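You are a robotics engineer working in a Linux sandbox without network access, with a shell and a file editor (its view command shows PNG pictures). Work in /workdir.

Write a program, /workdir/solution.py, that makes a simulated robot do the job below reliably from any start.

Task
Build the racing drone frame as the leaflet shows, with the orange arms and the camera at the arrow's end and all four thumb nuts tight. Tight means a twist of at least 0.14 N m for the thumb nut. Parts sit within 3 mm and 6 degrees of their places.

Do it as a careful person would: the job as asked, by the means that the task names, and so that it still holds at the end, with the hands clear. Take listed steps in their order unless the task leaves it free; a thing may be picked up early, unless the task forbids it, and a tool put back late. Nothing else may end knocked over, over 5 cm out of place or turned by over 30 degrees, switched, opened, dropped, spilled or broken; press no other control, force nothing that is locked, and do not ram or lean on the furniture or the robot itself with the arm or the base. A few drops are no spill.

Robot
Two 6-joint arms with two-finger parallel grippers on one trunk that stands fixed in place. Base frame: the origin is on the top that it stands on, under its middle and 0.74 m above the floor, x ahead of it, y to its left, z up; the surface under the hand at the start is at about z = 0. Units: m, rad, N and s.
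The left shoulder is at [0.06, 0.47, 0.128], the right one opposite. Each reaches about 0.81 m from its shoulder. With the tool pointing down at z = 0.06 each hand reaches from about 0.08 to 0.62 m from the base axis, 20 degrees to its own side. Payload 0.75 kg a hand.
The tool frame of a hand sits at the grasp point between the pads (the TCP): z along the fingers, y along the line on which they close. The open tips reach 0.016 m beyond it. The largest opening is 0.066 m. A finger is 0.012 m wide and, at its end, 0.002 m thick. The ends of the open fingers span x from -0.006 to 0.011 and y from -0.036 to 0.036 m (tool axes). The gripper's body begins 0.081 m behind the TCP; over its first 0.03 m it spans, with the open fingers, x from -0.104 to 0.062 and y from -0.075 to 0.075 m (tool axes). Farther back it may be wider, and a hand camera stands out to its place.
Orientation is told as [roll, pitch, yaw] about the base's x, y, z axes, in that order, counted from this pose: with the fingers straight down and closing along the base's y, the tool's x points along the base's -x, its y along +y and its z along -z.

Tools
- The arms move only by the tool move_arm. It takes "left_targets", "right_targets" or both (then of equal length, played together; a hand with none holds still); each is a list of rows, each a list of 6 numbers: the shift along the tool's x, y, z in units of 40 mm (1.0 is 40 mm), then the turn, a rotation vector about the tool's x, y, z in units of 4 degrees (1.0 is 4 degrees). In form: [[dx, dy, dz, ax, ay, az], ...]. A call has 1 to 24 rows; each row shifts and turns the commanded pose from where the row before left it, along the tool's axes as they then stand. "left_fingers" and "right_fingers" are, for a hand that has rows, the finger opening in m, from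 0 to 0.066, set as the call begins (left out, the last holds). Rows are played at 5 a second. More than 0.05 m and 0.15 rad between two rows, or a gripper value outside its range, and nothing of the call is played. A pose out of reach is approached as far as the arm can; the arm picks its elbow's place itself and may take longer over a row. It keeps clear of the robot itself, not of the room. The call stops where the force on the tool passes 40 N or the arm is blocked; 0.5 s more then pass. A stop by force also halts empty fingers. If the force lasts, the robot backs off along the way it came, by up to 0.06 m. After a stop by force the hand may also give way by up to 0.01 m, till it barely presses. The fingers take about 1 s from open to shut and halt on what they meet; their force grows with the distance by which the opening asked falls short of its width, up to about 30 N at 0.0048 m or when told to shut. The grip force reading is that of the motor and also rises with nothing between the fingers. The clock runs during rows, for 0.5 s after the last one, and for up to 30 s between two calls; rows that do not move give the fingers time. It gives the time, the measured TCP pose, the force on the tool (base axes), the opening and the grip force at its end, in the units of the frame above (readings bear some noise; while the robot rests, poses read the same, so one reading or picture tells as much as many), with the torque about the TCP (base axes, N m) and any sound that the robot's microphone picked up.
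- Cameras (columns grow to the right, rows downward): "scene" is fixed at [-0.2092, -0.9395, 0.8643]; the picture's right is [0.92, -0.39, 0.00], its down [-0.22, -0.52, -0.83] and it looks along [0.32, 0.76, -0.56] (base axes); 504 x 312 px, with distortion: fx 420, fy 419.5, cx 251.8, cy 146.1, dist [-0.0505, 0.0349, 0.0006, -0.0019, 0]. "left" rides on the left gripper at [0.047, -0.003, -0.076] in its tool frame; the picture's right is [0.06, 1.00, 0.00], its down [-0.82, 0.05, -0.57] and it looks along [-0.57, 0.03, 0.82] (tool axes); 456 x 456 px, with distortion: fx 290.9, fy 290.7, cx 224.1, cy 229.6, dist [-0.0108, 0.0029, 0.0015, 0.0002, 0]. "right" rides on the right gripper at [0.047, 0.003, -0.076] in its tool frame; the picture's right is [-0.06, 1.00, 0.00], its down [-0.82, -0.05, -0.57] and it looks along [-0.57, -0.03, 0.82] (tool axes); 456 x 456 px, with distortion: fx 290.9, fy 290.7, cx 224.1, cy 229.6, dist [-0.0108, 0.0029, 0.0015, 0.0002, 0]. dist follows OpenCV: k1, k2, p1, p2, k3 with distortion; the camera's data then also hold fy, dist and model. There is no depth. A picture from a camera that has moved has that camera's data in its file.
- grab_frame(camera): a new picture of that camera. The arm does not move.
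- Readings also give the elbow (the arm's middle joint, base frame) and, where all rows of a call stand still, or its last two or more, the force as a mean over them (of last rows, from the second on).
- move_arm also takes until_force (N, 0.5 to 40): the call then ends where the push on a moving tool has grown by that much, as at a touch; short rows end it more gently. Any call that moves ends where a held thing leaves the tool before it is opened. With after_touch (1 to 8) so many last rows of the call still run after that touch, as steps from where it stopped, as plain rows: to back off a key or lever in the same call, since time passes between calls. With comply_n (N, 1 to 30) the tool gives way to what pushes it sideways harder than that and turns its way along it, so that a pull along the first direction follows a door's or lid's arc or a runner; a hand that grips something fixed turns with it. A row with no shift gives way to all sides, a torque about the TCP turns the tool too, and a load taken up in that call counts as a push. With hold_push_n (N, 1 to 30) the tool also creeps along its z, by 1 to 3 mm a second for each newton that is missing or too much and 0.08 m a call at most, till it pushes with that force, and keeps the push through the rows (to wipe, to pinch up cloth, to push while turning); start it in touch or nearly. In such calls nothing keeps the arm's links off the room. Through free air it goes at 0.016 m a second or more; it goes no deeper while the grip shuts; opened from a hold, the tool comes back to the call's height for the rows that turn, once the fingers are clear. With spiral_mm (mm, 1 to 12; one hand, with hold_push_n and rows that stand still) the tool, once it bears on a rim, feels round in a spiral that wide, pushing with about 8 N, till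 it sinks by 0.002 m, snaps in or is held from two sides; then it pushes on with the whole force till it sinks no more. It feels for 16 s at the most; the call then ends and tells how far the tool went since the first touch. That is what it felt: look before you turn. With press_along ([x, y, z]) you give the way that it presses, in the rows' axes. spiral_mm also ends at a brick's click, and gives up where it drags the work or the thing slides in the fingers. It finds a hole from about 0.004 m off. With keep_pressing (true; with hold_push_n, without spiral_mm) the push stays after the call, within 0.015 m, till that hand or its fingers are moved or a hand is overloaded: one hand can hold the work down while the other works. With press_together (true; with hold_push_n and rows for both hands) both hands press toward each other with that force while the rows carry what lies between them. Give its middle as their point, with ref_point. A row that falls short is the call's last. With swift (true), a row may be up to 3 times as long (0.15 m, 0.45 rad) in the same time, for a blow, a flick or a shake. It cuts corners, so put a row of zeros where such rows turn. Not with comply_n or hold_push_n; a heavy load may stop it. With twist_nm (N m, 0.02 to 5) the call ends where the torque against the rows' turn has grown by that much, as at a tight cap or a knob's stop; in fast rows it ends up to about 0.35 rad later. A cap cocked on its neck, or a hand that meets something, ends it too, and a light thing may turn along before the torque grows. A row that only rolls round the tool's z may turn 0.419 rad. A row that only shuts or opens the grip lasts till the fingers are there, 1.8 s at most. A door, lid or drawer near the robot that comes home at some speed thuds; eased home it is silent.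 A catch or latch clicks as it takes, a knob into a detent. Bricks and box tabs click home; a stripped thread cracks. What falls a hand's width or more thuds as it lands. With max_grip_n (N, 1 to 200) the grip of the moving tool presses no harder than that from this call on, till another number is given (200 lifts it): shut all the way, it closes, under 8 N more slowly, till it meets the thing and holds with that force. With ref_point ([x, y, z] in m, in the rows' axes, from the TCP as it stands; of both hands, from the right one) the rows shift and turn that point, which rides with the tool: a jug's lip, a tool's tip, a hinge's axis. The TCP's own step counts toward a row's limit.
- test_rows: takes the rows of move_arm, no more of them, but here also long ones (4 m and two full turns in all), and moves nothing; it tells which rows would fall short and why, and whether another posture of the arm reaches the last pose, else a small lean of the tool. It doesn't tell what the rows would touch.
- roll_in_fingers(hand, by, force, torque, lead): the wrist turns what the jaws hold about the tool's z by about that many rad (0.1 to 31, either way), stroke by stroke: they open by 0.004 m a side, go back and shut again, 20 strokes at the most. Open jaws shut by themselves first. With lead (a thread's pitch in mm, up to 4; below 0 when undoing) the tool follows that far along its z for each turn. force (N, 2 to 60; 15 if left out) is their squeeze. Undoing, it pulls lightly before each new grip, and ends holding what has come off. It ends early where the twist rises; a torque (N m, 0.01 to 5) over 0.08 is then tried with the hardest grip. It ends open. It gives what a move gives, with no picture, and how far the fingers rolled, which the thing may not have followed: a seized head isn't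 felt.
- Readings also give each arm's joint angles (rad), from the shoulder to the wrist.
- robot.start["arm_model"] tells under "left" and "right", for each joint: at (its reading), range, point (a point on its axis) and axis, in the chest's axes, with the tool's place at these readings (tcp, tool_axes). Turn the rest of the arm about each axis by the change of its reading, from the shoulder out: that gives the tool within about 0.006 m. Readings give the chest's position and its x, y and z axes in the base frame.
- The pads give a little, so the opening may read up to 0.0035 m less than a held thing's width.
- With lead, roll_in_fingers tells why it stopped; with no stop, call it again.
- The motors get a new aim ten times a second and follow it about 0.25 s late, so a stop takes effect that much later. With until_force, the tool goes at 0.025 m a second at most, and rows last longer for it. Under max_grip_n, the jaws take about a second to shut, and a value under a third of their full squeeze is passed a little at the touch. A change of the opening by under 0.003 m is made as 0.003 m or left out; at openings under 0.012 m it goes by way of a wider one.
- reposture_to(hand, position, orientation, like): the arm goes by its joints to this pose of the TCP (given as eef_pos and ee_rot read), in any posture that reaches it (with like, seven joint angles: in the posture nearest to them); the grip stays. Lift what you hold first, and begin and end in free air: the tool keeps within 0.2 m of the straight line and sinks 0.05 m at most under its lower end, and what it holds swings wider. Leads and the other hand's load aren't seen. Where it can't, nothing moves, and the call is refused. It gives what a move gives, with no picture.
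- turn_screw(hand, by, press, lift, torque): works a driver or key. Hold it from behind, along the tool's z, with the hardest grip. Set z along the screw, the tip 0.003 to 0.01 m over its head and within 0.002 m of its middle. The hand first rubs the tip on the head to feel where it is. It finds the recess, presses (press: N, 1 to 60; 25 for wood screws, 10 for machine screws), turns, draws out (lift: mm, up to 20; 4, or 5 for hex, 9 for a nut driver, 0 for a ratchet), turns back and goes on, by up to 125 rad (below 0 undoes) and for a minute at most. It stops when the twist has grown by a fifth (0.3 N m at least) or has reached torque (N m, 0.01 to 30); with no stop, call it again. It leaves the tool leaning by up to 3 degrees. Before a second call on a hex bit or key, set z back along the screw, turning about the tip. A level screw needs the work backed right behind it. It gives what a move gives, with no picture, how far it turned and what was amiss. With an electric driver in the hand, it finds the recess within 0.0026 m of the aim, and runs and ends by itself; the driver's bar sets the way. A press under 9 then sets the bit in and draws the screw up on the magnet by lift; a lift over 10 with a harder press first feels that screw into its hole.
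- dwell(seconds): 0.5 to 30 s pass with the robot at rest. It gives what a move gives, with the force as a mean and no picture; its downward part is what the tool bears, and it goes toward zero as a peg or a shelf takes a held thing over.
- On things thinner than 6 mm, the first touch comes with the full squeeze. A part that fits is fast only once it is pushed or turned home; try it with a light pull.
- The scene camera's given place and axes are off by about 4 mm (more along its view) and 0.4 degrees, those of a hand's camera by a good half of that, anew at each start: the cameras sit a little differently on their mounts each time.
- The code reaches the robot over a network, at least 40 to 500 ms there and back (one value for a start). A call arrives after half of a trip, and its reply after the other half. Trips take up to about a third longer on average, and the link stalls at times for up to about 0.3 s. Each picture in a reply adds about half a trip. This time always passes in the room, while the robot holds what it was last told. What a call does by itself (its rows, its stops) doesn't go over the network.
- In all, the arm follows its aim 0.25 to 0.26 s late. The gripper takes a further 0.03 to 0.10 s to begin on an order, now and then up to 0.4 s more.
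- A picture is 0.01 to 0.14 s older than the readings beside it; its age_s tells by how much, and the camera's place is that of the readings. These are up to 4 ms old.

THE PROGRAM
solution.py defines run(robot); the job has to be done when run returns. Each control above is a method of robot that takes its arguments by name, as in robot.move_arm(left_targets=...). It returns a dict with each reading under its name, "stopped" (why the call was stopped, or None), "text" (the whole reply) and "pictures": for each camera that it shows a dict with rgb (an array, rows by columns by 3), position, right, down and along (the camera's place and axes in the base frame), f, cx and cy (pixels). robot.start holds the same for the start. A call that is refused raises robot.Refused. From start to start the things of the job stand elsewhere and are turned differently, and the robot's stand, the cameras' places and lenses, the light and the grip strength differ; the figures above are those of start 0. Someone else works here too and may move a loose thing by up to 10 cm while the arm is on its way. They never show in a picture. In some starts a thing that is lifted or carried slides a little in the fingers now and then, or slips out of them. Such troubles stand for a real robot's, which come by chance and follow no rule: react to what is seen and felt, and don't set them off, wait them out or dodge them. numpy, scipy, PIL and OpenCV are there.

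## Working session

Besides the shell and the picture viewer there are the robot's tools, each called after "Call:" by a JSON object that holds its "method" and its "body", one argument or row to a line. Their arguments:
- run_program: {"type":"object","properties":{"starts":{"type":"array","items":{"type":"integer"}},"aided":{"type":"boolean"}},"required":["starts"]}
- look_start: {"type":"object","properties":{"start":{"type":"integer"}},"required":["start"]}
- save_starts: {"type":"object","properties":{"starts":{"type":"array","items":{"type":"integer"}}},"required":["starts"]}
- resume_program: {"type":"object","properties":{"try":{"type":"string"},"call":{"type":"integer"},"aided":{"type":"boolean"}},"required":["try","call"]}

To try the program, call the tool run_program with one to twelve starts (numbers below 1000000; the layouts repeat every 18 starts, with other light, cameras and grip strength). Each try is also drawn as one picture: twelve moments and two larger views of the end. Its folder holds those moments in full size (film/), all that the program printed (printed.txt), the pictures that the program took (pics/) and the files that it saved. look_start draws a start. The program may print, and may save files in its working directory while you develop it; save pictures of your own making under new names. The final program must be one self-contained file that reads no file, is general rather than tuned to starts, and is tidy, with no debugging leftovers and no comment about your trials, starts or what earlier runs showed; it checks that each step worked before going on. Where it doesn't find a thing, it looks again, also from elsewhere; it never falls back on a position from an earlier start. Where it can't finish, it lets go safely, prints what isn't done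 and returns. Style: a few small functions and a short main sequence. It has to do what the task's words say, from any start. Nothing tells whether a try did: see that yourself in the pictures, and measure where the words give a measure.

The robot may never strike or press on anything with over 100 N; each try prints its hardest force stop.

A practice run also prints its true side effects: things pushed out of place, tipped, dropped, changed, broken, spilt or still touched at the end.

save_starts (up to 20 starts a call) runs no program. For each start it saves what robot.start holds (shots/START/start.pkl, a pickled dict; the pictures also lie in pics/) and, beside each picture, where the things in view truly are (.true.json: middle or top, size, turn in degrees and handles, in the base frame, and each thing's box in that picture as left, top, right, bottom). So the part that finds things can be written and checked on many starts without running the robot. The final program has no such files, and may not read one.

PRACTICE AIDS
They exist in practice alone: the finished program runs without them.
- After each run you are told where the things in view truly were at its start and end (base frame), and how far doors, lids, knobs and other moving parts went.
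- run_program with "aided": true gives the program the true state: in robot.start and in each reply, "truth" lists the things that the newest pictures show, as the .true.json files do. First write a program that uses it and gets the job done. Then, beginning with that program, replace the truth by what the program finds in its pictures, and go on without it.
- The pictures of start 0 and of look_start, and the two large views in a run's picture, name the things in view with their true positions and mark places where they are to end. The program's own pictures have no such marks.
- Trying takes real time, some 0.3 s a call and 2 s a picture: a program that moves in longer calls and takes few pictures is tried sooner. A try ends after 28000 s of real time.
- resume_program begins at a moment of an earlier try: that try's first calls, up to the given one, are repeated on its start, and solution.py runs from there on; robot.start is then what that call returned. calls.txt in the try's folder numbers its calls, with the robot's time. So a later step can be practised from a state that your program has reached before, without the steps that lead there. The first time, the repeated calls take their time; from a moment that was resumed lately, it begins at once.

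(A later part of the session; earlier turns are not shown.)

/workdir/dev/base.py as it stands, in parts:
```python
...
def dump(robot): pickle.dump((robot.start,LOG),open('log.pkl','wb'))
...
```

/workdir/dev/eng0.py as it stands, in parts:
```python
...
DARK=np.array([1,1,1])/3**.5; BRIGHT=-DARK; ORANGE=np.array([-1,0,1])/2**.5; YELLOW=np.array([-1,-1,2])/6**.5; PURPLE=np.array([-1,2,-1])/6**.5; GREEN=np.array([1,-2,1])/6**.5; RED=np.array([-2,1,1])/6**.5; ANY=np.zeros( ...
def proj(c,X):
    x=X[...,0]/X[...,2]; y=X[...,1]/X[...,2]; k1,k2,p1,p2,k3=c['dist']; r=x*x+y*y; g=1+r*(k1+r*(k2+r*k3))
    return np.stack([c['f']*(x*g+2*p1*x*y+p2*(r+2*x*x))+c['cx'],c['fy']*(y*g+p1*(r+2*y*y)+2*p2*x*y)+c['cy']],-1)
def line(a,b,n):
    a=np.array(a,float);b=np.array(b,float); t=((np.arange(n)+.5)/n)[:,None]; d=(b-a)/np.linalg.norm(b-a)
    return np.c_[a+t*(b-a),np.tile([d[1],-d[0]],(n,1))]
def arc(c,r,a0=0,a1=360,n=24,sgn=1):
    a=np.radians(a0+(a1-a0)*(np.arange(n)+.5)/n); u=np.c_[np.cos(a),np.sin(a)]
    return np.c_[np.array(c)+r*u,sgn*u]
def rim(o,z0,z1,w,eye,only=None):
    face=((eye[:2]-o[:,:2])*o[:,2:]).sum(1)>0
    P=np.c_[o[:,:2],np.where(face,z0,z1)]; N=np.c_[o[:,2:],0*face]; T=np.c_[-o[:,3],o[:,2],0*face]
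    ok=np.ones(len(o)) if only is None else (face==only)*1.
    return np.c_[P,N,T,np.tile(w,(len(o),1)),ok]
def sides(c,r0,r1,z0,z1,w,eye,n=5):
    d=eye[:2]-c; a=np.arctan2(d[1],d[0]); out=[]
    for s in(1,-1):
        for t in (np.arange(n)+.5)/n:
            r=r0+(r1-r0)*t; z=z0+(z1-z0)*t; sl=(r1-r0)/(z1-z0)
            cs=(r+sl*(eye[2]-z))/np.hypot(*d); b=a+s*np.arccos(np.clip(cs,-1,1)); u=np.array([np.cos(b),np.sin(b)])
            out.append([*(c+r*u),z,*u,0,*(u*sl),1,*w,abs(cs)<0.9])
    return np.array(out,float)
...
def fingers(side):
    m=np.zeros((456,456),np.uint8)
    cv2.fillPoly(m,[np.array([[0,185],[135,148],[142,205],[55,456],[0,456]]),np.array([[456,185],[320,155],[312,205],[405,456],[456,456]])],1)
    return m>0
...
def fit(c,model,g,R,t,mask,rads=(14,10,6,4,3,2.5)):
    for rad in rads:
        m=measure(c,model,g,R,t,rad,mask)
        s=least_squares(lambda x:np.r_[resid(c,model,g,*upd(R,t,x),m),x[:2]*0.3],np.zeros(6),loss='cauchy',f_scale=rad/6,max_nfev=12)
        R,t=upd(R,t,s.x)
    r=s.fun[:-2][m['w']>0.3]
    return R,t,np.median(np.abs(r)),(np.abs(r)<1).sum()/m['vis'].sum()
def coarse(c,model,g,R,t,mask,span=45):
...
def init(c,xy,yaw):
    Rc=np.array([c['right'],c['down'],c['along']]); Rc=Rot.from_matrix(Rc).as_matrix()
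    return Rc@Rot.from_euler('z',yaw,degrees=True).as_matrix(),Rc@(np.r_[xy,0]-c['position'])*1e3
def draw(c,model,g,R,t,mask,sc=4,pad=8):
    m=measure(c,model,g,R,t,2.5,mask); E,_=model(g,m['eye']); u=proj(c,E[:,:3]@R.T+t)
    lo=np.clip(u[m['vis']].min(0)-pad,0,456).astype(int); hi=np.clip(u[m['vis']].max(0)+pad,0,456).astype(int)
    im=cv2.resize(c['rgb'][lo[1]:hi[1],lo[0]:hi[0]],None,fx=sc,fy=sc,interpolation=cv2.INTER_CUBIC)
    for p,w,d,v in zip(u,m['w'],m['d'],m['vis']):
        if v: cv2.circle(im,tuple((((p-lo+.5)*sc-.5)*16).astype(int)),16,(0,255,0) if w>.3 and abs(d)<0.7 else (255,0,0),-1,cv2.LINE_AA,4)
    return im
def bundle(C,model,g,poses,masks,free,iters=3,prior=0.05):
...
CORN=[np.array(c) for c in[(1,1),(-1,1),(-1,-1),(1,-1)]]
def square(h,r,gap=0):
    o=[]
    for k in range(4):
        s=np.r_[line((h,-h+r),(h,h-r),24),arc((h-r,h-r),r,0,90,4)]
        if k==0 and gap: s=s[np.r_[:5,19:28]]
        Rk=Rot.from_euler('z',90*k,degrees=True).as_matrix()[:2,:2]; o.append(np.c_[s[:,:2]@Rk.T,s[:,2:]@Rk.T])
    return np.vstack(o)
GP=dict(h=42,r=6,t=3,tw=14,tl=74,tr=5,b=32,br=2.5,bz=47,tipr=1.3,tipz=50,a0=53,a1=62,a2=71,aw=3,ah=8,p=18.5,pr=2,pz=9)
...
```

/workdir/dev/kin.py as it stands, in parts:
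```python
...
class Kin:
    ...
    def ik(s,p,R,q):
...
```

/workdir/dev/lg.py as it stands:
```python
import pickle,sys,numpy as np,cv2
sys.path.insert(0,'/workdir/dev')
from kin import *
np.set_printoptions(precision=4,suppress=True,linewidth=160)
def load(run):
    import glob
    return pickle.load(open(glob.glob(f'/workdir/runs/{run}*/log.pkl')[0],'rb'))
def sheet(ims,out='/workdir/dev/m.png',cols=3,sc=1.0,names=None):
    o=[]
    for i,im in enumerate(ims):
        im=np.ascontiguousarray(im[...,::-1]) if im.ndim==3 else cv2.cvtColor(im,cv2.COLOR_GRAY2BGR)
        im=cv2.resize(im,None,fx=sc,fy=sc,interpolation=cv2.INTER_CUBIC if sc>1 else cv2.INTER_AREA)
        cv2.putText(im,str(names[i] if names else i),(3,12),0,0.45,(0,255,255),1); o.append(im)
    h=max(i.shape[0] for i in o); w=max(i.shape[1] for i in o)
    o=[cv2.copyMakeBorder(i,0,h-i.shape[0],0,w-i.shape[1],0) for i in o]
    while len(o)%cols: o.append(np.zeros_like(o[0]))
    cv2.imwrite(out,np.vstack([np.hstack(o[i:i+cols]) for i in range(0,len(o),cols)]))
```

View /workdir/dev/m.png

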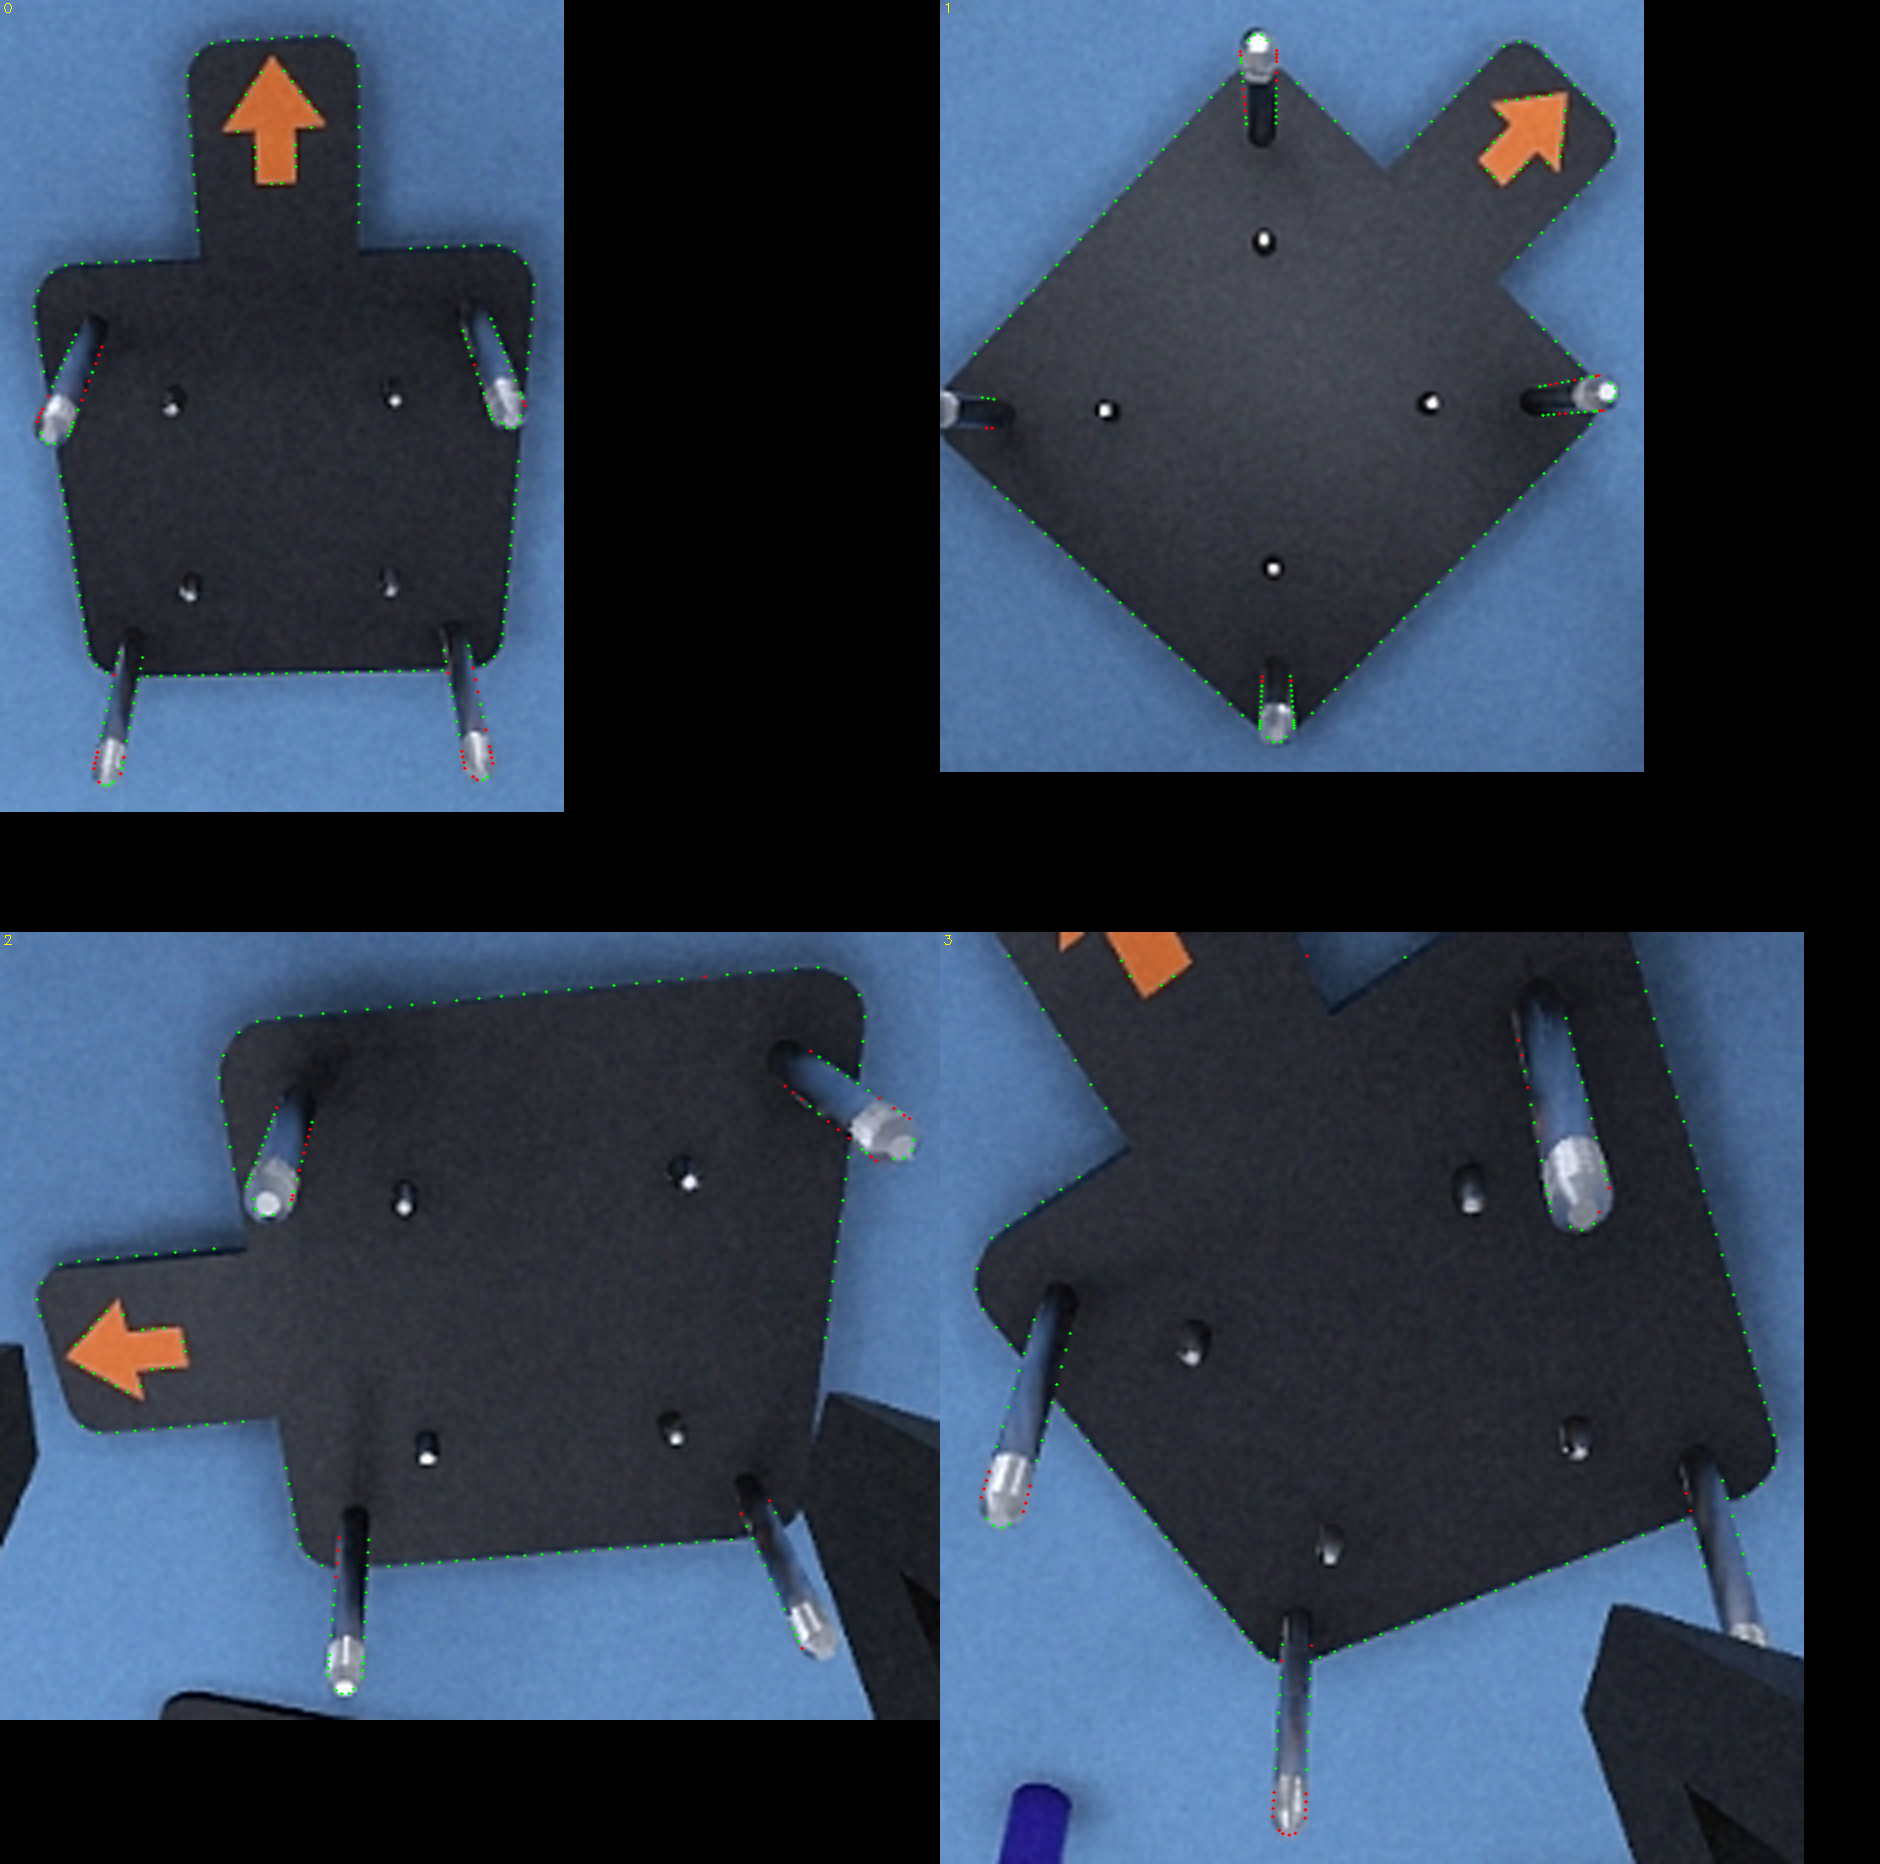

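```bash
cd /workdir/dev; cat > g2.py <<'E'
from eng0 import *
g=dict(GP,r=7,t=3,tw=13,tl=74,tr=5,b=32,br=2.45,bz=46.5,tipr=1.4,tipz=49.5,a0=54,a1=62,a2=72.2,aw=3.1,ah=8.2)
s,L=load('005'); k=Kin(s,'left'); mask=fingers('left')
yaw=-170; xy=np.array([0.312,0.039])-0.016*np.array([np.cos(np.radians(yaw)),np.sin(np.radians(yaw))]); Rz=Rot.from_euler('z',yaw,degrees=True).as_matrix()
c0=s['pictures']['left']; Rtc=k.R.T@Rot.from_matrix(np.c_[c0['right'],c0['down'],c0['along']]).as_matrix(); ptc=np.array([0.047,-0.003,-0.076])
prev=None; out=[]
for e in L:
    if e[0]=='pic' and (e[2][0]=='j' or e[2]=='dwell'):
        c=e[4]['pictures']['left']; Ri,ti=init(c,xy,yaw)
        if prev is None: R,t=coarse(c,plate,g,Ri,ti,mask)
        else: R=Ri@prev[0]; t=ti+prev[1]
        R,t,er,f=fit(c,plate,g,R,t,mask,(8,4,2.5)); prev=(Ri.T@R,t-ti)
        def toolq(R,t):
            Rc=Rz@R.T; pc=np.r_[xy,0]+Rz@(-R.T@t)/1e3; Rt=Rc@Rtc.T; p=pc-Rt@ptc
            return k.ik(p,Rt,np.array(e[3]['left_joint angles'])[J])[0],p
        qt,pt=toolq(R,t); qr,pr=toolq(Ri,ti); q=np.array(e[3]['left_joint angles'])[J]
        out.append((e[2],q,qr,qt,pr,pt))
        j=int(e[2][1]) if e[2][0]=='j' else 0
        print(e[2],round(q[j]-out[0][1][j],3),'true-cam',((qt-qr)*1e3).round(0),'dp',((pt-pr)*1e3).round(1),'cam-eef',((pr-e[3]['left_eef_pos'])*1e3).round(1),round(er,2))
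E
python3 g2.py
```

```text
j0 0.0 true-cam [ 12.  -9.  34.  -3. -71.  71.] dp [-1.6 -8.3 -4.9] cam-eef [-0.8  1.  -0.1] 0.18
j0 0.012 true-cam [ 11. -15.  43.  -0. -79.  70.] dp [-1.9 -7.8 -4.7] cam-eef [-0.4  0.6 -0.5] 0.18
j0 0.024 true-cam [ 11. -10.  33.  -0. -71.  69.] dp [-1.4 -8.2 -4.6] cam-eef [-1.2  0.7 -0.3] 0.19
j0 0.016 true-cam [ 11. -11.  35.  -1. -72.  71.] dp [-1.7 -8.1 -4.8] cam-eef [-0.4  0.9 -0.1] 0.19
j0 0.003 true-cam [ 12. -10.  33.  -3. -69.  73.] dp [-1.7 -8.2 -4.6] cam-eef [-0.5  0.8 -0.6] 0.17
j0 -0.005 true-cam [ 12.  -3.  22.  -3. -60.  73.] dp [-1.1 -8.6 -4.6] cam-eef [-0.8  0.8 -0.5] 0.21
j0 -0.019 true-cam [ 13. -12.  38.  -5. -74.  73.] dp [-1.8 -8.  -5. ] cam-eef [-0.4  0.8 -0.2] 0.21
j0 -0.03 true-cam [ 14. -11.  37.  -7. -72.  75.] dp [-1.6 -8.  -4.9] cam-eef [-0.6  0.6 -0.2] 0.21
j0 -0.042 true-cam [ 11. -18.  48.  -1. -82.  68.] dp [-1.5 -7.4 -4.7] cam-eef [-0.4  0.7 -0.4] 0.22
j0 -0.035 true-cam [  5.   6.   8.   9. -46.  65.] dp [ 0.6 -8.5 -5.3] cam-eef [-1.1  0.4 -0.1] 0.21
j0 -0.026 true-cam [ 13.  -6.  29.  -6. -66.  75.] dp [-1.2 -8.5 -5. ] cam-eef [-0.6  0.9 -0.4] 0.19
j0 -0.014 true-cam [ 13.  -9.  34.  -4. -71.  73.] dp [-1.6 -8.4 -5.1] cam-eef [-0.7  1.1 -0.3] 0.18
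j1 0.015 true-cam [ 12. -10.  35.  -2. -71.  71.] dp [-1.5 -8.1 -5. ] cam-eef [-0.7  0.8 -0.3] 0.18
j1 0.031 true-cam [ 10. -18.  48.  -0. -84.  69.] dp [-1.6 -7.3 -5.1] cam-eef [-0.7  0.6 -0.4] 0.19
j1 0.049 true-cam [ 11. -11.  37.  -1. -74.  70.] dp [-1.3 -7.8 -5.3] cam-eef [-0.7  1.  -0.5] 0.18
j1 0.052 true-cam [ 11. -10.  35.  -2. -72.  70.] dp [-1.3 -7.9 -5.1] cam-eef [-0.9  1.1 -0.2] 0.18
j1 0.05 true-cam [ 12.  -7.  30.  -2. -67.  72.] dp [-1.5 -8.2 -5. ] cam-eef [-0.7  0.9 -0.4] 0.2
j1 0.042 true-cam [ 12. -10.  34.  -3. -71.  71.] dp [-1.6 -8.2 -4.9] cam-eef [-0.6  0.9 -0.5] 0.17
j1 0.026 true-cam [ 13.  -6.  27.  -4. -64.  74.] dp [-1.4 -8.5 -4.9] cam-eef [-1.   0.8 -0.3] 0.23
j1 0.012 true-cam [ 12. -10.  34.  -3. -70.  71.] dp [-1.5 -8.2 -4.6] cam-eef [-0.7  0.7 -0.3] 0.18
j1 0.003 true-cam [ 13.  -4.  22.  -5. -59.  74.] dp [-1.3 -8.8 -4.5] cam-eef [-0.5  0.8  0.4] 0.2
j1 -0.004 true-cam [ 13.  -6.  26.  -4. -63.  73.] dp [-1.3 -8.7 -4.6] cam-eef [-0.9  0.5 -0.1] 0.23
j1 -0.004 true-cam [ 11. -12.  37.  -1. -73.  69.] dp [-1.5 -8.1 -4.5] cam-eef [-0.8  0.8 -0.4] 0.2
j1 0.007 true-cam [ 11. -12.  38.  -0. -73.  69.] dp [-1.5 -8.  -4.8] cam-eef [-0.4  1.  -0.3] 0.2
j2 -0.004 true-cam [ 11. -12.  38.  -1. -74.  70.] dp [-1.5 -7.8 -4.8] cam-eef [-0.2  1.  -0.2] 0.2
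j2 -0.002 true-cam [ 12.  -8.  32.  -2. -69.  72.] dp [-1.3 -8.2 -5.1] cam-eef [-0.9  1.  -0.3] 0.2
j2 0.013 true-cam [ 11. -11.  36.  -1. -73.  70.] dp [-1.4 -7.9 -5.2] cam-eef [-0.7  1.  -0.2] 0.18
j2 0.012 true-cam [ 11. -11.  36.  -1. -72.  71.] dp [-1.5 -7.9 -5. ] cam-eef [-0.8  0.8 -0.2] 0.2
j2 0.0 true-cam [ 11. -13.  41.  -1. -77.  69.] dp [-1.4 -7.8 -5.2] cam-eef [-0.6  0.7 -0. ] 0.18
j2 -0.013 true-cam [ 11. -12.  38.  -1. -73.  70.] dp [-1.5 -7.8 -5. ] cam-eef [-0.5  0.6 -0.2] 0.2
j2 -0.023 true-cam [ 12. -11.  37.  -2. -73.  70.] dp [-1.5 -8.2 -4.8] cam-eef [-0.7  0.9 -0.3] 0.18
j2 -0.035 true-cam [ 14.  -7.  30.  -7. -67.  75.] dp [-1.5 -8.6 -4.9] cam-eef [-0.2  0.9 -0.3] 0.18
j2 -0.051 true-cam [ 12. -10.  34.  -4. -70.  72.] dp [-1.4 -8.3 -4.6] cam-eef [-0.9  0.9 -0.2] 0.19
j2 -0.042 true-cam [ 12. -12.  39.  -3. -75.  71.] dp [-1.4 -8.1 -4.8] cam-eef [-1.1  0.6 -0.3] 0.18
j2 -0.028 true-cam [ 12. -13.  40.  -2. -76.  71.] dp [-1.6 -8.1 -4.7] cam-eef [-0.8  0.7 -0.3] 0.19
j2 -0.023 true-cam [ 12.  -9.  32.  -2. -69.  71.] dp [-1.5 -8.5 -4.8] cam-eef [-0.9  0.9 -0.4] 0.17
j3 0.012 true-cam [ 12. -11.  37.  -2. -73.  70.] dp [-1.4 -8.  -5.2] cam-eef [-0.9  0.8 -0. ] 0.17
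j3 0.033 true-cam [ 11. -14.  41.  -1. -77.  69.] dp [-1.5 -7.9 -4.8] cam-eef [-0.7  0.8 -0.5] 0.19
j3 0.043 true-cam [ 12. -12.  39.  -1. -75.  70.] dp [-1.6 -8.  -5. ] cam-eef [-0.5  0.6 -0.2] 0.2
j3 0.036 true-cam [ 11. -16.  44.   0. -79.  69.] dp [-1.6 -7.5 -4.7] cam-eef [-0.2  0.8 -0.6] 0.17
j3 0.019 true-cam [ 11. -18.  47.  -0. -83.  68.] dp [-1.7 -7.5 -4.8] cam-eef [-0.7  0.6 -0.2] 0.16
j3 0.003 true-cam [ 14.  -5.  26.  -6. -63.  74.] dp [-1.5 -8.6 -4.9] cam-eef [-0.7  0.7 -0.2] 0.19
j3 -0.014 true-cam [ 12. -15.  44.  -3. -78.  70.] dp [-1.7 -7.6 -4.9] cam-eef [-0.5  0.6 -0.3] 0.18
j3 -0.03 true-cam [ 15.  -1.  18.  -9. -56.  78.] dp [-1.4 -9.1 -4.8] cam-eef [-0.9  0.6 -0.4] 0.2
j3 -0.046 true-cam [ 13. -12.  39.  -6. -75.  74.] dp [-1.8 -8.3 -4.8] cam-eef [-0.7  0.8 -0.1] 0.15
j3 -0.033 true-cam [ 15.  -5.  25.  -9. -62.  79.] dp [-1.7 -8.8 -5. ] cam-eef [-0.7  0.8 -0.1] 0.21
j3 -0.018 true-cam [ 15.  -3.  23.  -7. -60.  77.] dp [-1.6 -8.9 -5. ] cam-eef [-0.5  0.6 -0.2] 0.21
j3 -0.002 true-cam [ 12.  -7.  28.  -3. -65.  72.] dp [-1.4 -8.4 -4.8] cam-eef [-0.8  0.8 -0.3] 0.17
j4 0.016 true-cam [ 11. -11.  36.  -0. -73.  69.] dp [-1.4 -7.9 -4.9] cam-eef [-0.8  1.  -0.3] 0.17
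j4 0.037 true-cam [ 12.  -9.  33.  -2. -69.  72.] dp [-1.5 -8.3 -5.2] cam-eef [-0.7  0.8 -0.2] 0.18
j4 0.049 true-cam [ 10. -17.  45.   2. -80.  67.] dp [-1.7 -7.5 -5. ] cam-eef [-0.6  0.8 -0.4] 0.2
j4 0.039 true-cam [ 11. -12.  37.  -2. -73.  71.] dp [-1.4 -7.8 -5.2] cam-eef [-0.7  0.4 -0.2] 0.19
j4 0.035 true-cam [ 10. -14.  42.  -0. -77.  68.] dp [-1.4 -7.6 -5.2] cam-eef [-0.7  0.6 -0.1] 0.2
j4 0.016 true-cam [ 12.  -7.  30.  -2. -67.  71.] dp [-1.4 -8.4 -5. ] cam-eef [-0.7  0.8 -0.3] 0.21
j4 -0.005 true-cam [  9. -24.  58.   4. -92.  65.] dp [-1.7 -6.9 -4.2] cam-eef [-0.8  0.7 -0.7] 0.21
j4 -0.019 true-cam [ 12. -16.  45.  -3. -79.  70.] dp [-1.8 -7.6 -4.5] cam-eef [-0.4  0.5 -0.4] 0.19
j4 -0.036 true-cam [ 13.  -9.  34.  -5. -70.  73.] dp [-1.5 -8.2 -4.5] cam-eef [-0.7  0.6 -0.2] 0.17
j4 -0.022 true-cam [ 13.  -8.  31.  -5. -68.  74.] dp [-1.5 -8.5 -4.7] cam-eef [-0.8  0.9 -0.4] 0.18
j4 -0.015 true-cam [  8. -27.  63.   4. -97.  63.] dp [-1.7 -6.6 -4.3] cam-eef [-0.9  0.8 -0.5] 0.19
j4 0.004 true-cam [ 14.  -4.  23.  -6. -61.  75.] dp [-1.5 -8.7 -4.9] cam-eef [-0.7  0.8 -0.4] 0.18
j5 0.011 true-cam [ 11. -15.  43.   0. -79.  69.] dp [-1.6 -7.8 -5. ] cam-eef [-0.6  1.2 -0.2] 0.2
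j5 0.027 true-cam [ 11. -11.  36.  -1. -71.  69.] dp [-1.4 -7.9 -4.9] cam-eef [-0.7  0.8 -0.4] 0.17
j5 0.041 true-cam [ 13.  -8.  31.  -4. -67.  72.] dp [-1.6 -8.2 -4.9] cam-eef [-0.7  0.7 -0.2] 0.19
j5 0.037 true-cam [ 13.  -6.  27.  -3. -64.  73.] dp [-1.5 -8.5 -4.9] cam-eef [-0.6  0.8 -0.3] 0.16
j5 0.023 true-cam [ 11. -14.  41.  -1. -77.  69.] dp [-1.4 -7.7 -4.9] cam-eef [-0.7  0.7 -0.3] 0.21
j5 0.006 true-cam [ 11.  -9.  33.  -1. -69.  70.] dp [-1.3 -8.1 -4.9] cam-eef [-0.9  0.7 -0.3] 0.21
j5 -0.014 true-cam [ 13.  -9.  33.  -4. -69.  73.] dp [-1.6 -8.1 -4.8] cam-eef [-0.5  0.5 -0.4] 0.17
j5 -0.033 true-cam [ 12. -10.  34.  -2. -71.  71.] dp [-1.5 -8.2 -4.9] cam-eef [-0.8  0.8 -0.4] 0.2
j5 -0.042 true-cam [ 15.   2.  14.  -9. -54.  76.] dp [-1.3 -9.4 -5. ] cam-eef [-0.8  0.9 -0.5] 0.19
j5 -0.035 true-cam [ 13.  -4.  24.  -3. -62.  73.] dp [-1.3 -8.8 -4.8] cam-eef [-0.5  0.8 -0.3] 0.23
j5 -0.024 true-cam [ 13.  -4.  23.  -5. -60.  75.] dp [-1.5 -8.7 -4.8] cam-eef [-0.6  0.6 -0.2] 0.22
j5 0.002 true-cam [ 12. -11.  36.  -2. -72.  71.] dp [-1.6 -8.1 -4.6] cam-eef [-0.7  0.8 -0.6] 0.18
dwell -0.011 true-cam [ 13. -11.  35.  -4. -72.  72.] dp [-1.7 -8.2 -4.8] cam-eef [-0.7  0.9 -0.5] 0.19
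dwell -0.009 true-cam [ 12. -11.  37.  -3. -72.  70.] dp [-1.4 -7.9 -4.8] cam-eef [-1.   0.5 -0.4] 0.18
dwell -0.009 true-cam [ 12. -10.  34.  -3. -70.  72.] dp [-1.5 -8.1 -4.9] cam-eef [-1.   0.5 -0.3] 0.19
```

```bash
cd /workdir/dev; cat > g3.py <<'E'
from eng0 import *
C=[e[4]['pictures'][e[1]] for run in('004','005') for e in load(run)[1] if e[0]=='pic' and e[2]=='orange']
def init2(c,xy,yaw,dp,dr):
    Rc=Rot.from_rotvec(np.radians(dr)).as_matrix()@Rot.from_matrix(np.c_[c['right'],c['down'],c['along']]).as_matrix()
    return Rc.T@Rot.from_euler('z',yaw,degrees=True).as_matrix(),Rc.T@((np.r_[xy,0]-c['position'])*1e3-dp)
if __name__=='__main__':
  ims=[]
  for i,z in((3,9),(0,9),(5,9)):
    R,t=init2(C[i],[0.267,0.177],-70,[-5,-7,-6],[-.5,-1.5,4] if i==3 else [-2.4,-1.5,3.4])
    X,Y=np.meshgrid(np.arange(-75,75,.1),np.arange(22,-22,-.1)); u=proj(C[i],np.stack([X,Y,0*X+z],-1)@R.T+t).astype(np.float32)
    im=cv2.remap(C[i]['rgb'],u[...,0],u[...,1],cv2.INTER_CUBIC)
    for x in range(-70,71,10): cv2.line(im,((x+75)*10,0),((x+75)*10,15),(255,255,0)); cv2.putText(im,str(x),((x+75)*10,30),0,.4,(255,255,0))
    for y in range(-20,21,5): cv2.line(im,(0,(22-y)*10),(15,(22-y)*10),(255,255,0))
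    ims.append(im)
  sheet(ims,cols=1)
E
python3 g3.py
```

```text
(no output)
```

View /workdir/dev/m.png

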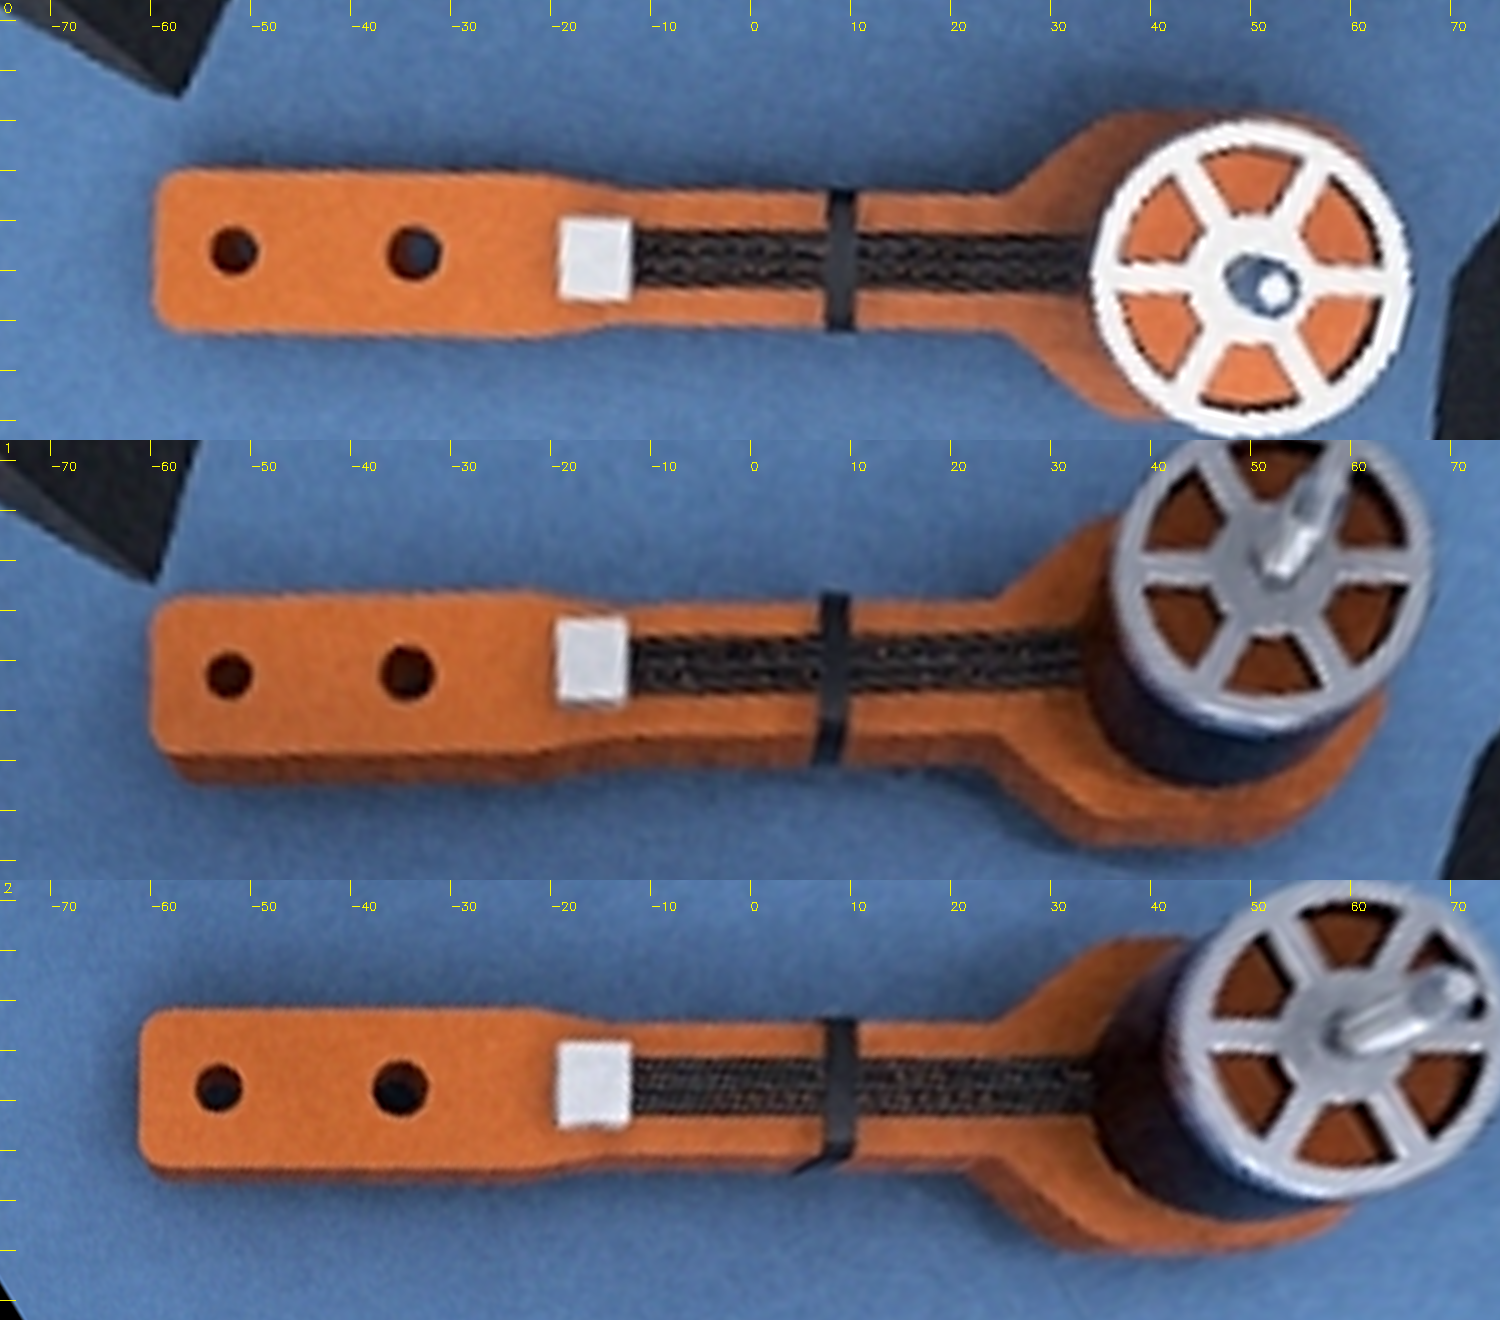

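```bash
cd /workdir/dev; cat > g4.py <<'E'
from eng0 import *
from g3 import init2
GA=dict(x0=-26,rw=8,pin=-18,pr=2.3,hr=2.8,x1=12,x2=20,bw=6.7,x3=59,x4=68,pw=15.5,x5=86,x6=96,ew=6,t=6,m=80,mr=14,mz=23,wr=11.5,tie0=41,tie1=44,cw=3,cz=8,k0=15,k1=22,kw=4,kz=10,foot=-3,sr=2.5,sz=41)
def arm(g,eye):
    V=[(g['x0']+2,-g['rw']),(g['x1'],-g['rw']),(g['x2'],-g['bw']),(40,-g['bw']),(45,-g['bw']),(g['x3'],-g['bw']),(g['x4'],-g['pw']),(g['x5'],-g['pw']),(g['x6'],-g['ew'])]
    n=[16,4,9,0,6,6,8,6]; o=[line(V[i],V[i+1],n[i]) for i in range(8) if n[i]]; o=np.vstack(o); o=np.r_[o,o*[1,-1,1,-1],line((g['x0'],6),(g['x0'],-6),7),line((g['x6'],-5),(g['x6'],5),4)]
    m=np.array([g['m'],0]); near=o[:,0]<58
    E=[rim(o,0,g['t'],ORANGE,eye),rim(o,g['t'],g['t'],BRIGHT,eye,True),rim(arc((0,0),g['hr'],n=12,sgn=-1),g['t'],g['t'],BRIGHT,eye),rim(arc((g['pin'],0),g['pr'],n=12,sgn=-1),g['t'],g['t'],BRIGHT,eye),
       rim(arc(m,g['mr'],n=40),g['mz'],g['mz'],BRIGHT,eye),rim(arc(m,g['mr'],n=40),g['t']+1,g['t'],DARK,eye,True),sides(m,g['mr'],g['mr'],g['t'],g['mz']-3,DARK,eye),
       rim(np.vstack([arc(m,g['wr'],a+15,a+45,3) for a in range(0,360,60)]),g['mz'],g['mz'],DARK,eye),
       sides(m,g['sr'],g['sr'],g['mz']+3,g['sz']-3,ANY,eye),rim(arc(m,1.8,n=8),g['sz'],g['sz'],BRIGHT,eye,False),
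       rim(np.r_[line((23,-g['cw']),(39,-g['cw']),7),line((39,g['cw']),(23,g['cw']),7),line((46,-g['cw']),(60,-g['cw']),6),line((60,g['cw']),(46,g['cw']),6)],g['t'],g['cz'],DARK,eye),
       rim(np.r_[line((g['k1'],-2),(g['k1'],2),3),line((g['k0'],3),(g['k0'],-3),3)],g['kz'],g['kz'],BRIGHT,eye),
       rim(np.r_[line((g['tie1'],4),(g['tie1'],6),2),line((g['tie0'],6),(g['tie0'],4),2),line((g['tie1'],-6),(g['tie1'],-4),2),line((g['tie0'],-4),(g['tie0'],-6),2)],g['t'],g['t']+2,DARK,eye)]
    return np.vstack(E),[('c',g['t'],g['mz'],m,g['mr']-.2),('c',g['mz'],g['sz'],m,2.3)]
GD=dict(h=42,r=7,t=2.5,b=32,hr=2.9,s=15,sz=20,cx0=34,cx1=52,cw=9.5,cz=22,sb=12,sr=2)
def holes(g,eye): return [rim(arc(c*g['b'],g['hr'],n=12,sgn=-1),0,g['t'],DARK,eye) for c in CORN]
def box(x0,x1,w,n): return np.vstack([line(a,b,n+2)[1:-1] for a,b in(((x0,-w),(x1,-w)),((x1,-w),(x1,w)),((x1,w),(x0,w)),((x0,w),(x0,-w)))])
def deck(g,eye):
    E=[rim(square(g['h'],g['r'],1),0,g['t'],DARK,eye),*holes(g,eye),rim(box(-g['s'],g['s'],g['s'],9),g['sz']-1.5,g['sz'],GREEN,eye),rim(box(g['cx0'],g['cx1'],g['cw'],5),g['cz'],g['cz'],RED,eye,False),rim(box(g['cx0'],g['cx1'],g['cw'],5),g['cz'],g['cz'],BRIGHT,eye,True)]
    E+=[rim(arc(c*g['sb'],g['sr'],n=6),g['sz'],g['sz']+1,ORANGE,eye) for c in CORN]
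    return np.vstack(E),[('b',3,g['sz']-1.6,np.zeros(2),np.array([14.5,14.5])),('b',3,21,np.array([45,0]),np.array([10,9]))]
GT=dict(h=42,r=7,t=2.5,b=32,hr=2.9,kr=11,kz=15,kb=2.5)
def top(g,eye):
    z=np.zeros(2)
    return np.vstack([rim(square(g['h'],g['r']),0,g['t'],DARK,eye),*holes(g,eye),rim(arc(z,g['kr'],n=32),g['kb'],g['kz'],BRIGHT,eye),sides(z,g['kr'],g['kr'],4,13,BRIGHT,eye)]),[]
if __name__=='__main__':
  ims=[]
  for tag,model,g,xy,yaw,off,free in [('orange',arm,GA,(0.267,0.177),-70,0.034,[k for k in GA if k not in('x6','x0','foot')]+[]),('deck',deck,GD,(0.312,-0.088),-9,0.009,[k for k in GD if k!='h']),('top',top,GT,(0.169,-0.092),90,0,[k for k in GT if k!='h'])]:
    Es=[e for run in('004','005') for e in load(run)[1] if e[0]=='pic' and e[2]==tag]; C=[];poses=[];masks=[]
    xy=np.array(xy)-off*np.array([np.cos(np.radians(yaw)),np.sin(np.radians(yaw))])
    for e in Es:
        c=e[4]['pictures'][e[1]]; mask=fingers(e[1])
        R,t=init2(c,xy,yaw,[-6,-7,-6],[-2.4,-1.5,3.4]) if e[1]=='left' else init(c,xy,yaw)
        R,t=coarse(c,model,g,R,t,mask,40); R,t,er,f=fit(c,model,g,R,t,mask,(6,4,3,2.5)); print(tag,e[1],round(er,2),round(f,2))
        if f>0.55: C.append(c);poses.append((R,t));masks.append(mask)
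    g,poses=bundle(C,model,dict(g,fixbias=1e5),poses,masks,free+(['x0','x6'] if tag=='orange' else []),3,prior=0.3)
    pickle.dump((g,poses),open(f'g_{tag}.pkl','wb'))
    ims+=[draw(C[i],model,g,*poses[i],masks[i],3) for i in(3,-1)]
    for c,(R,t) in zip(C,poses):
        R0_,t0=init(c,xy,yaw); Rz=Rot.from_euler('z',yaw,degrees=True).as_matrix()
        print('  cam err mm',(Rz@(-R.T@t+R0_.T@t0)).round(1),'rot deg',np.degrees(Rot.from_matrix(Rz@R.T@R0_@Rz.T).as_rotvec()).round(2))
  sheet(ims,cols=2)
E
time python3 g4.py
```

```text
orange left 0.33 0.86
orange left 0.37 0.8
orange left 0.18 0.9
orange left 0.21 0.9
orange left 0.21 0.87
orange left 0.26 0.87
orange left 0.28 0.94
orange left 0.18 0.9
orange left 0.31 0.87
orange left 0.2 0.94
orange left 0.22 0.92
orange left 0.46 0.7
orange left 0.45 0.63
orange left 0.47 0.6
{'rw': (7.83, 0.02), 'pin': (-17.93, 0.05), 'pr': (2.29, 0.01), 'hr': (2.69, 0.01), 'x1': (12.25, 0.16), 'x2': (20.7, 0.17), 'bw': (6.41, 0.02), 'x3': (57.06, 0.14), 'x4': (67.21, 0.16), 'pw': (14.66, 0.04), 'x5': (86.08, 0.2), 'ew': (6.42, 0.08), 't': (7.91, 0.03), 'm': (77.85, 0.18), 'mr': (13.27, 0.03), 'mz': (25.92, 0.07), 'wr': (11.27, 0.03), 'tie0': (40.38, 0.1), 'tie1': (43.16, 0.1), 'cw': (2.72, 0.01), 'cz': (9.0, 0.05), 'k0': (15.01, 0.05), 'k1': (21.84, 0.06), 'kw': (4.0, 0.46), 'kz': (10.45, 0.1), 'sr': (2.27, 0.02), 'sz': (43.29, 0.18), 'x0': (-25.84, 0.07), 'x6': (94.09, 0.22)} bias 0.01
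  cam err mm [  3.5 -20.  -10. ] rot deg [1.64 0.15 4.54]
  cam err mm [  5.4 -12.7 -11.5] rot deg [1.01 0.62 4.28]
  cam err mm [  2.4 -17.3 -12.9] rot deg [ 4.34 -0.3   5.06]
  cam err mm [ -1.  -18.1 -16.4] rot deg [ 3.9  -1.22  4.54]
  cam err mm [ -3.4 -17.  -18.8] rot deg [ 2.55 -1.58  3.78]
  cam err mm [ -0.7 -19.9  -7.7] rot deg [1.49 0.01 4.38]
  cam err mm [ -5.8 -18.   -7.3] rot deg [ 1.35 -0.62  4.13]
  cam err mm [ -3.5 -15.4 -18.5] rot deg [ 0.98 -0.9   3.05]
  cam err mm [ -7.8 -13.6  -8.5] rot deg [ 1.09 -0.61  3.92]
  cam err mm [ -2.9 -27.4  -5. ] rot deg [ 2.59 -0.45  3.88]
  cam err mm [  5.5 -28.6  -5.2] rot deg [2.24 1.22 4.35]
  cam err mm [  0.3 -16.6  -7.3] rot deg [0.1  0.91 3.66]
  cam err mm [ -1.  -15.   -5.4] rot deg [-0.43  2.15  2.83]
  cam err mm [  0.8 -13.4  -8.1] rot deg [-0.38  1.7   2.94]
deck right 0.21 0.99
deck right 0.18 0.95
deck right 0.14 0.97
deck right 0.19 0.97
deck right 0.16 0.94
deck right 0.15 0.94
deck right 0.2 0.99
deck right 0.18 0.96
deck right 0.17 0.96
deck right 0.2 1.0
deck right 0.15 1.0
deck left 0.23 0.81
deck left 0.17 0.85
{'r': (7.29, 0.05), 't': (2.39, 0.05), 'b': (31.96, 0.01), 'hr': (2.71, 0.01), 's': (15.01, 0.01), 'sz': (19.54, 0.05), 'cx0': (34.31, 0.03), 'cx1': (51.87, 0.03), 'cw': (9.23, 0.02), 'cz': (20.69, 0.06), 'sb': (12.02, 0.01), 'sr': (1.73, 0.01)} bias -0.0
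  cam err mm [-3.2  0.1 -1.8] rot deg [ 2.01 -0.02 -0.1 ]
  cam err mm [-3.4  0.3 -0.5] rot deg [ 2.1   0.   -0.02]
  cam err mm [-2.4 -0.1 -0. ] rot deg [ 1.81 -0.95 -1.06]
  cam err mm [-2.5 -0.  -1.8] rot deg [ 1.96 -0.19 -0.73]
  cam err mm [-1.7 -1.  -3.5] rot deg [1.96 0.03 0.13]
  cam err mm [-2.2 -0.3 -2.7] rot deg [ 1.92 -0.08 -0.13]
  cam err mm [-1.8  0.2 -3.4] rot deg [ 1.92 -0.31 -0.12]
  cam err mm [-0.8 -1.8 -4.4] rot deg [1.96 0.26 0.64]
  cam err mm [-1.4  0.5 -3. ] rot deg [ 2.08 -0.29 -0.08]
  cam err mm [-1.5 -0.3 -3.6] rot deg [ 2.06 -0.26  0.03]
  cam err mm [-2.  -0.1 -2.7] rot deg [ 1.99 -0.01  0.03]
  cam err mm [-8.  -9.3 -1.6] rot deg [-3.82  0.52  2.08]
  cam err mm [-8.5 -9.4 -1.3] rot deg [-3.63  0.39  2.66]
top right 0.17 1.0
top right 0.13 0.99
top right 0.12 1.0
top right 0.2 0.99
top right 0.17 0.99
top right 0.11 1.0
top left 0.16 0.79
top left 0.16 0.8
{'r': (7.23, 0.06), 't': (2.57, 0.06), 'b': (32.05, 0.01), 'hr': (2.79, 0.01), 'kr': (11.07, 0.01), 'kz': (14.05, 0.06), 'kb': (4.12, 0.07)} bias 0.0
  cam err mm [-3.7  1.1 -1. ] rot deg [ 1.81  0.62 -0.65]
  cam err mm [-2.6  1.3 -0. ] rot deg [ 1.94  0.68 -0.63]
  cam err mm [-3.1  0.4 -2.4] rot deg [ 1.75  0.5  -0.72]
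  cam err mm [-2.1  0.1 -3.4] rot deg [ 1.86  0.46 -0.64]
  cam err mm [-3.   0.6 -3.5] rot deg [ 1.84  0.29 -0.46]
  cam err mm [-4.4  1.1 -2.2] rot deg [ 1.71  0.44 -0.56]
  cam err mm [-9.2 -8.4 -1.5] rot deg [-3.34  1.38  2.22]
  cam err mm [-8.9 -8.9 -3. ] rot deg [-3.16  0.57  2.75]
real	0m40.743s
user	0m46.966s
sys	0m0.232s
```

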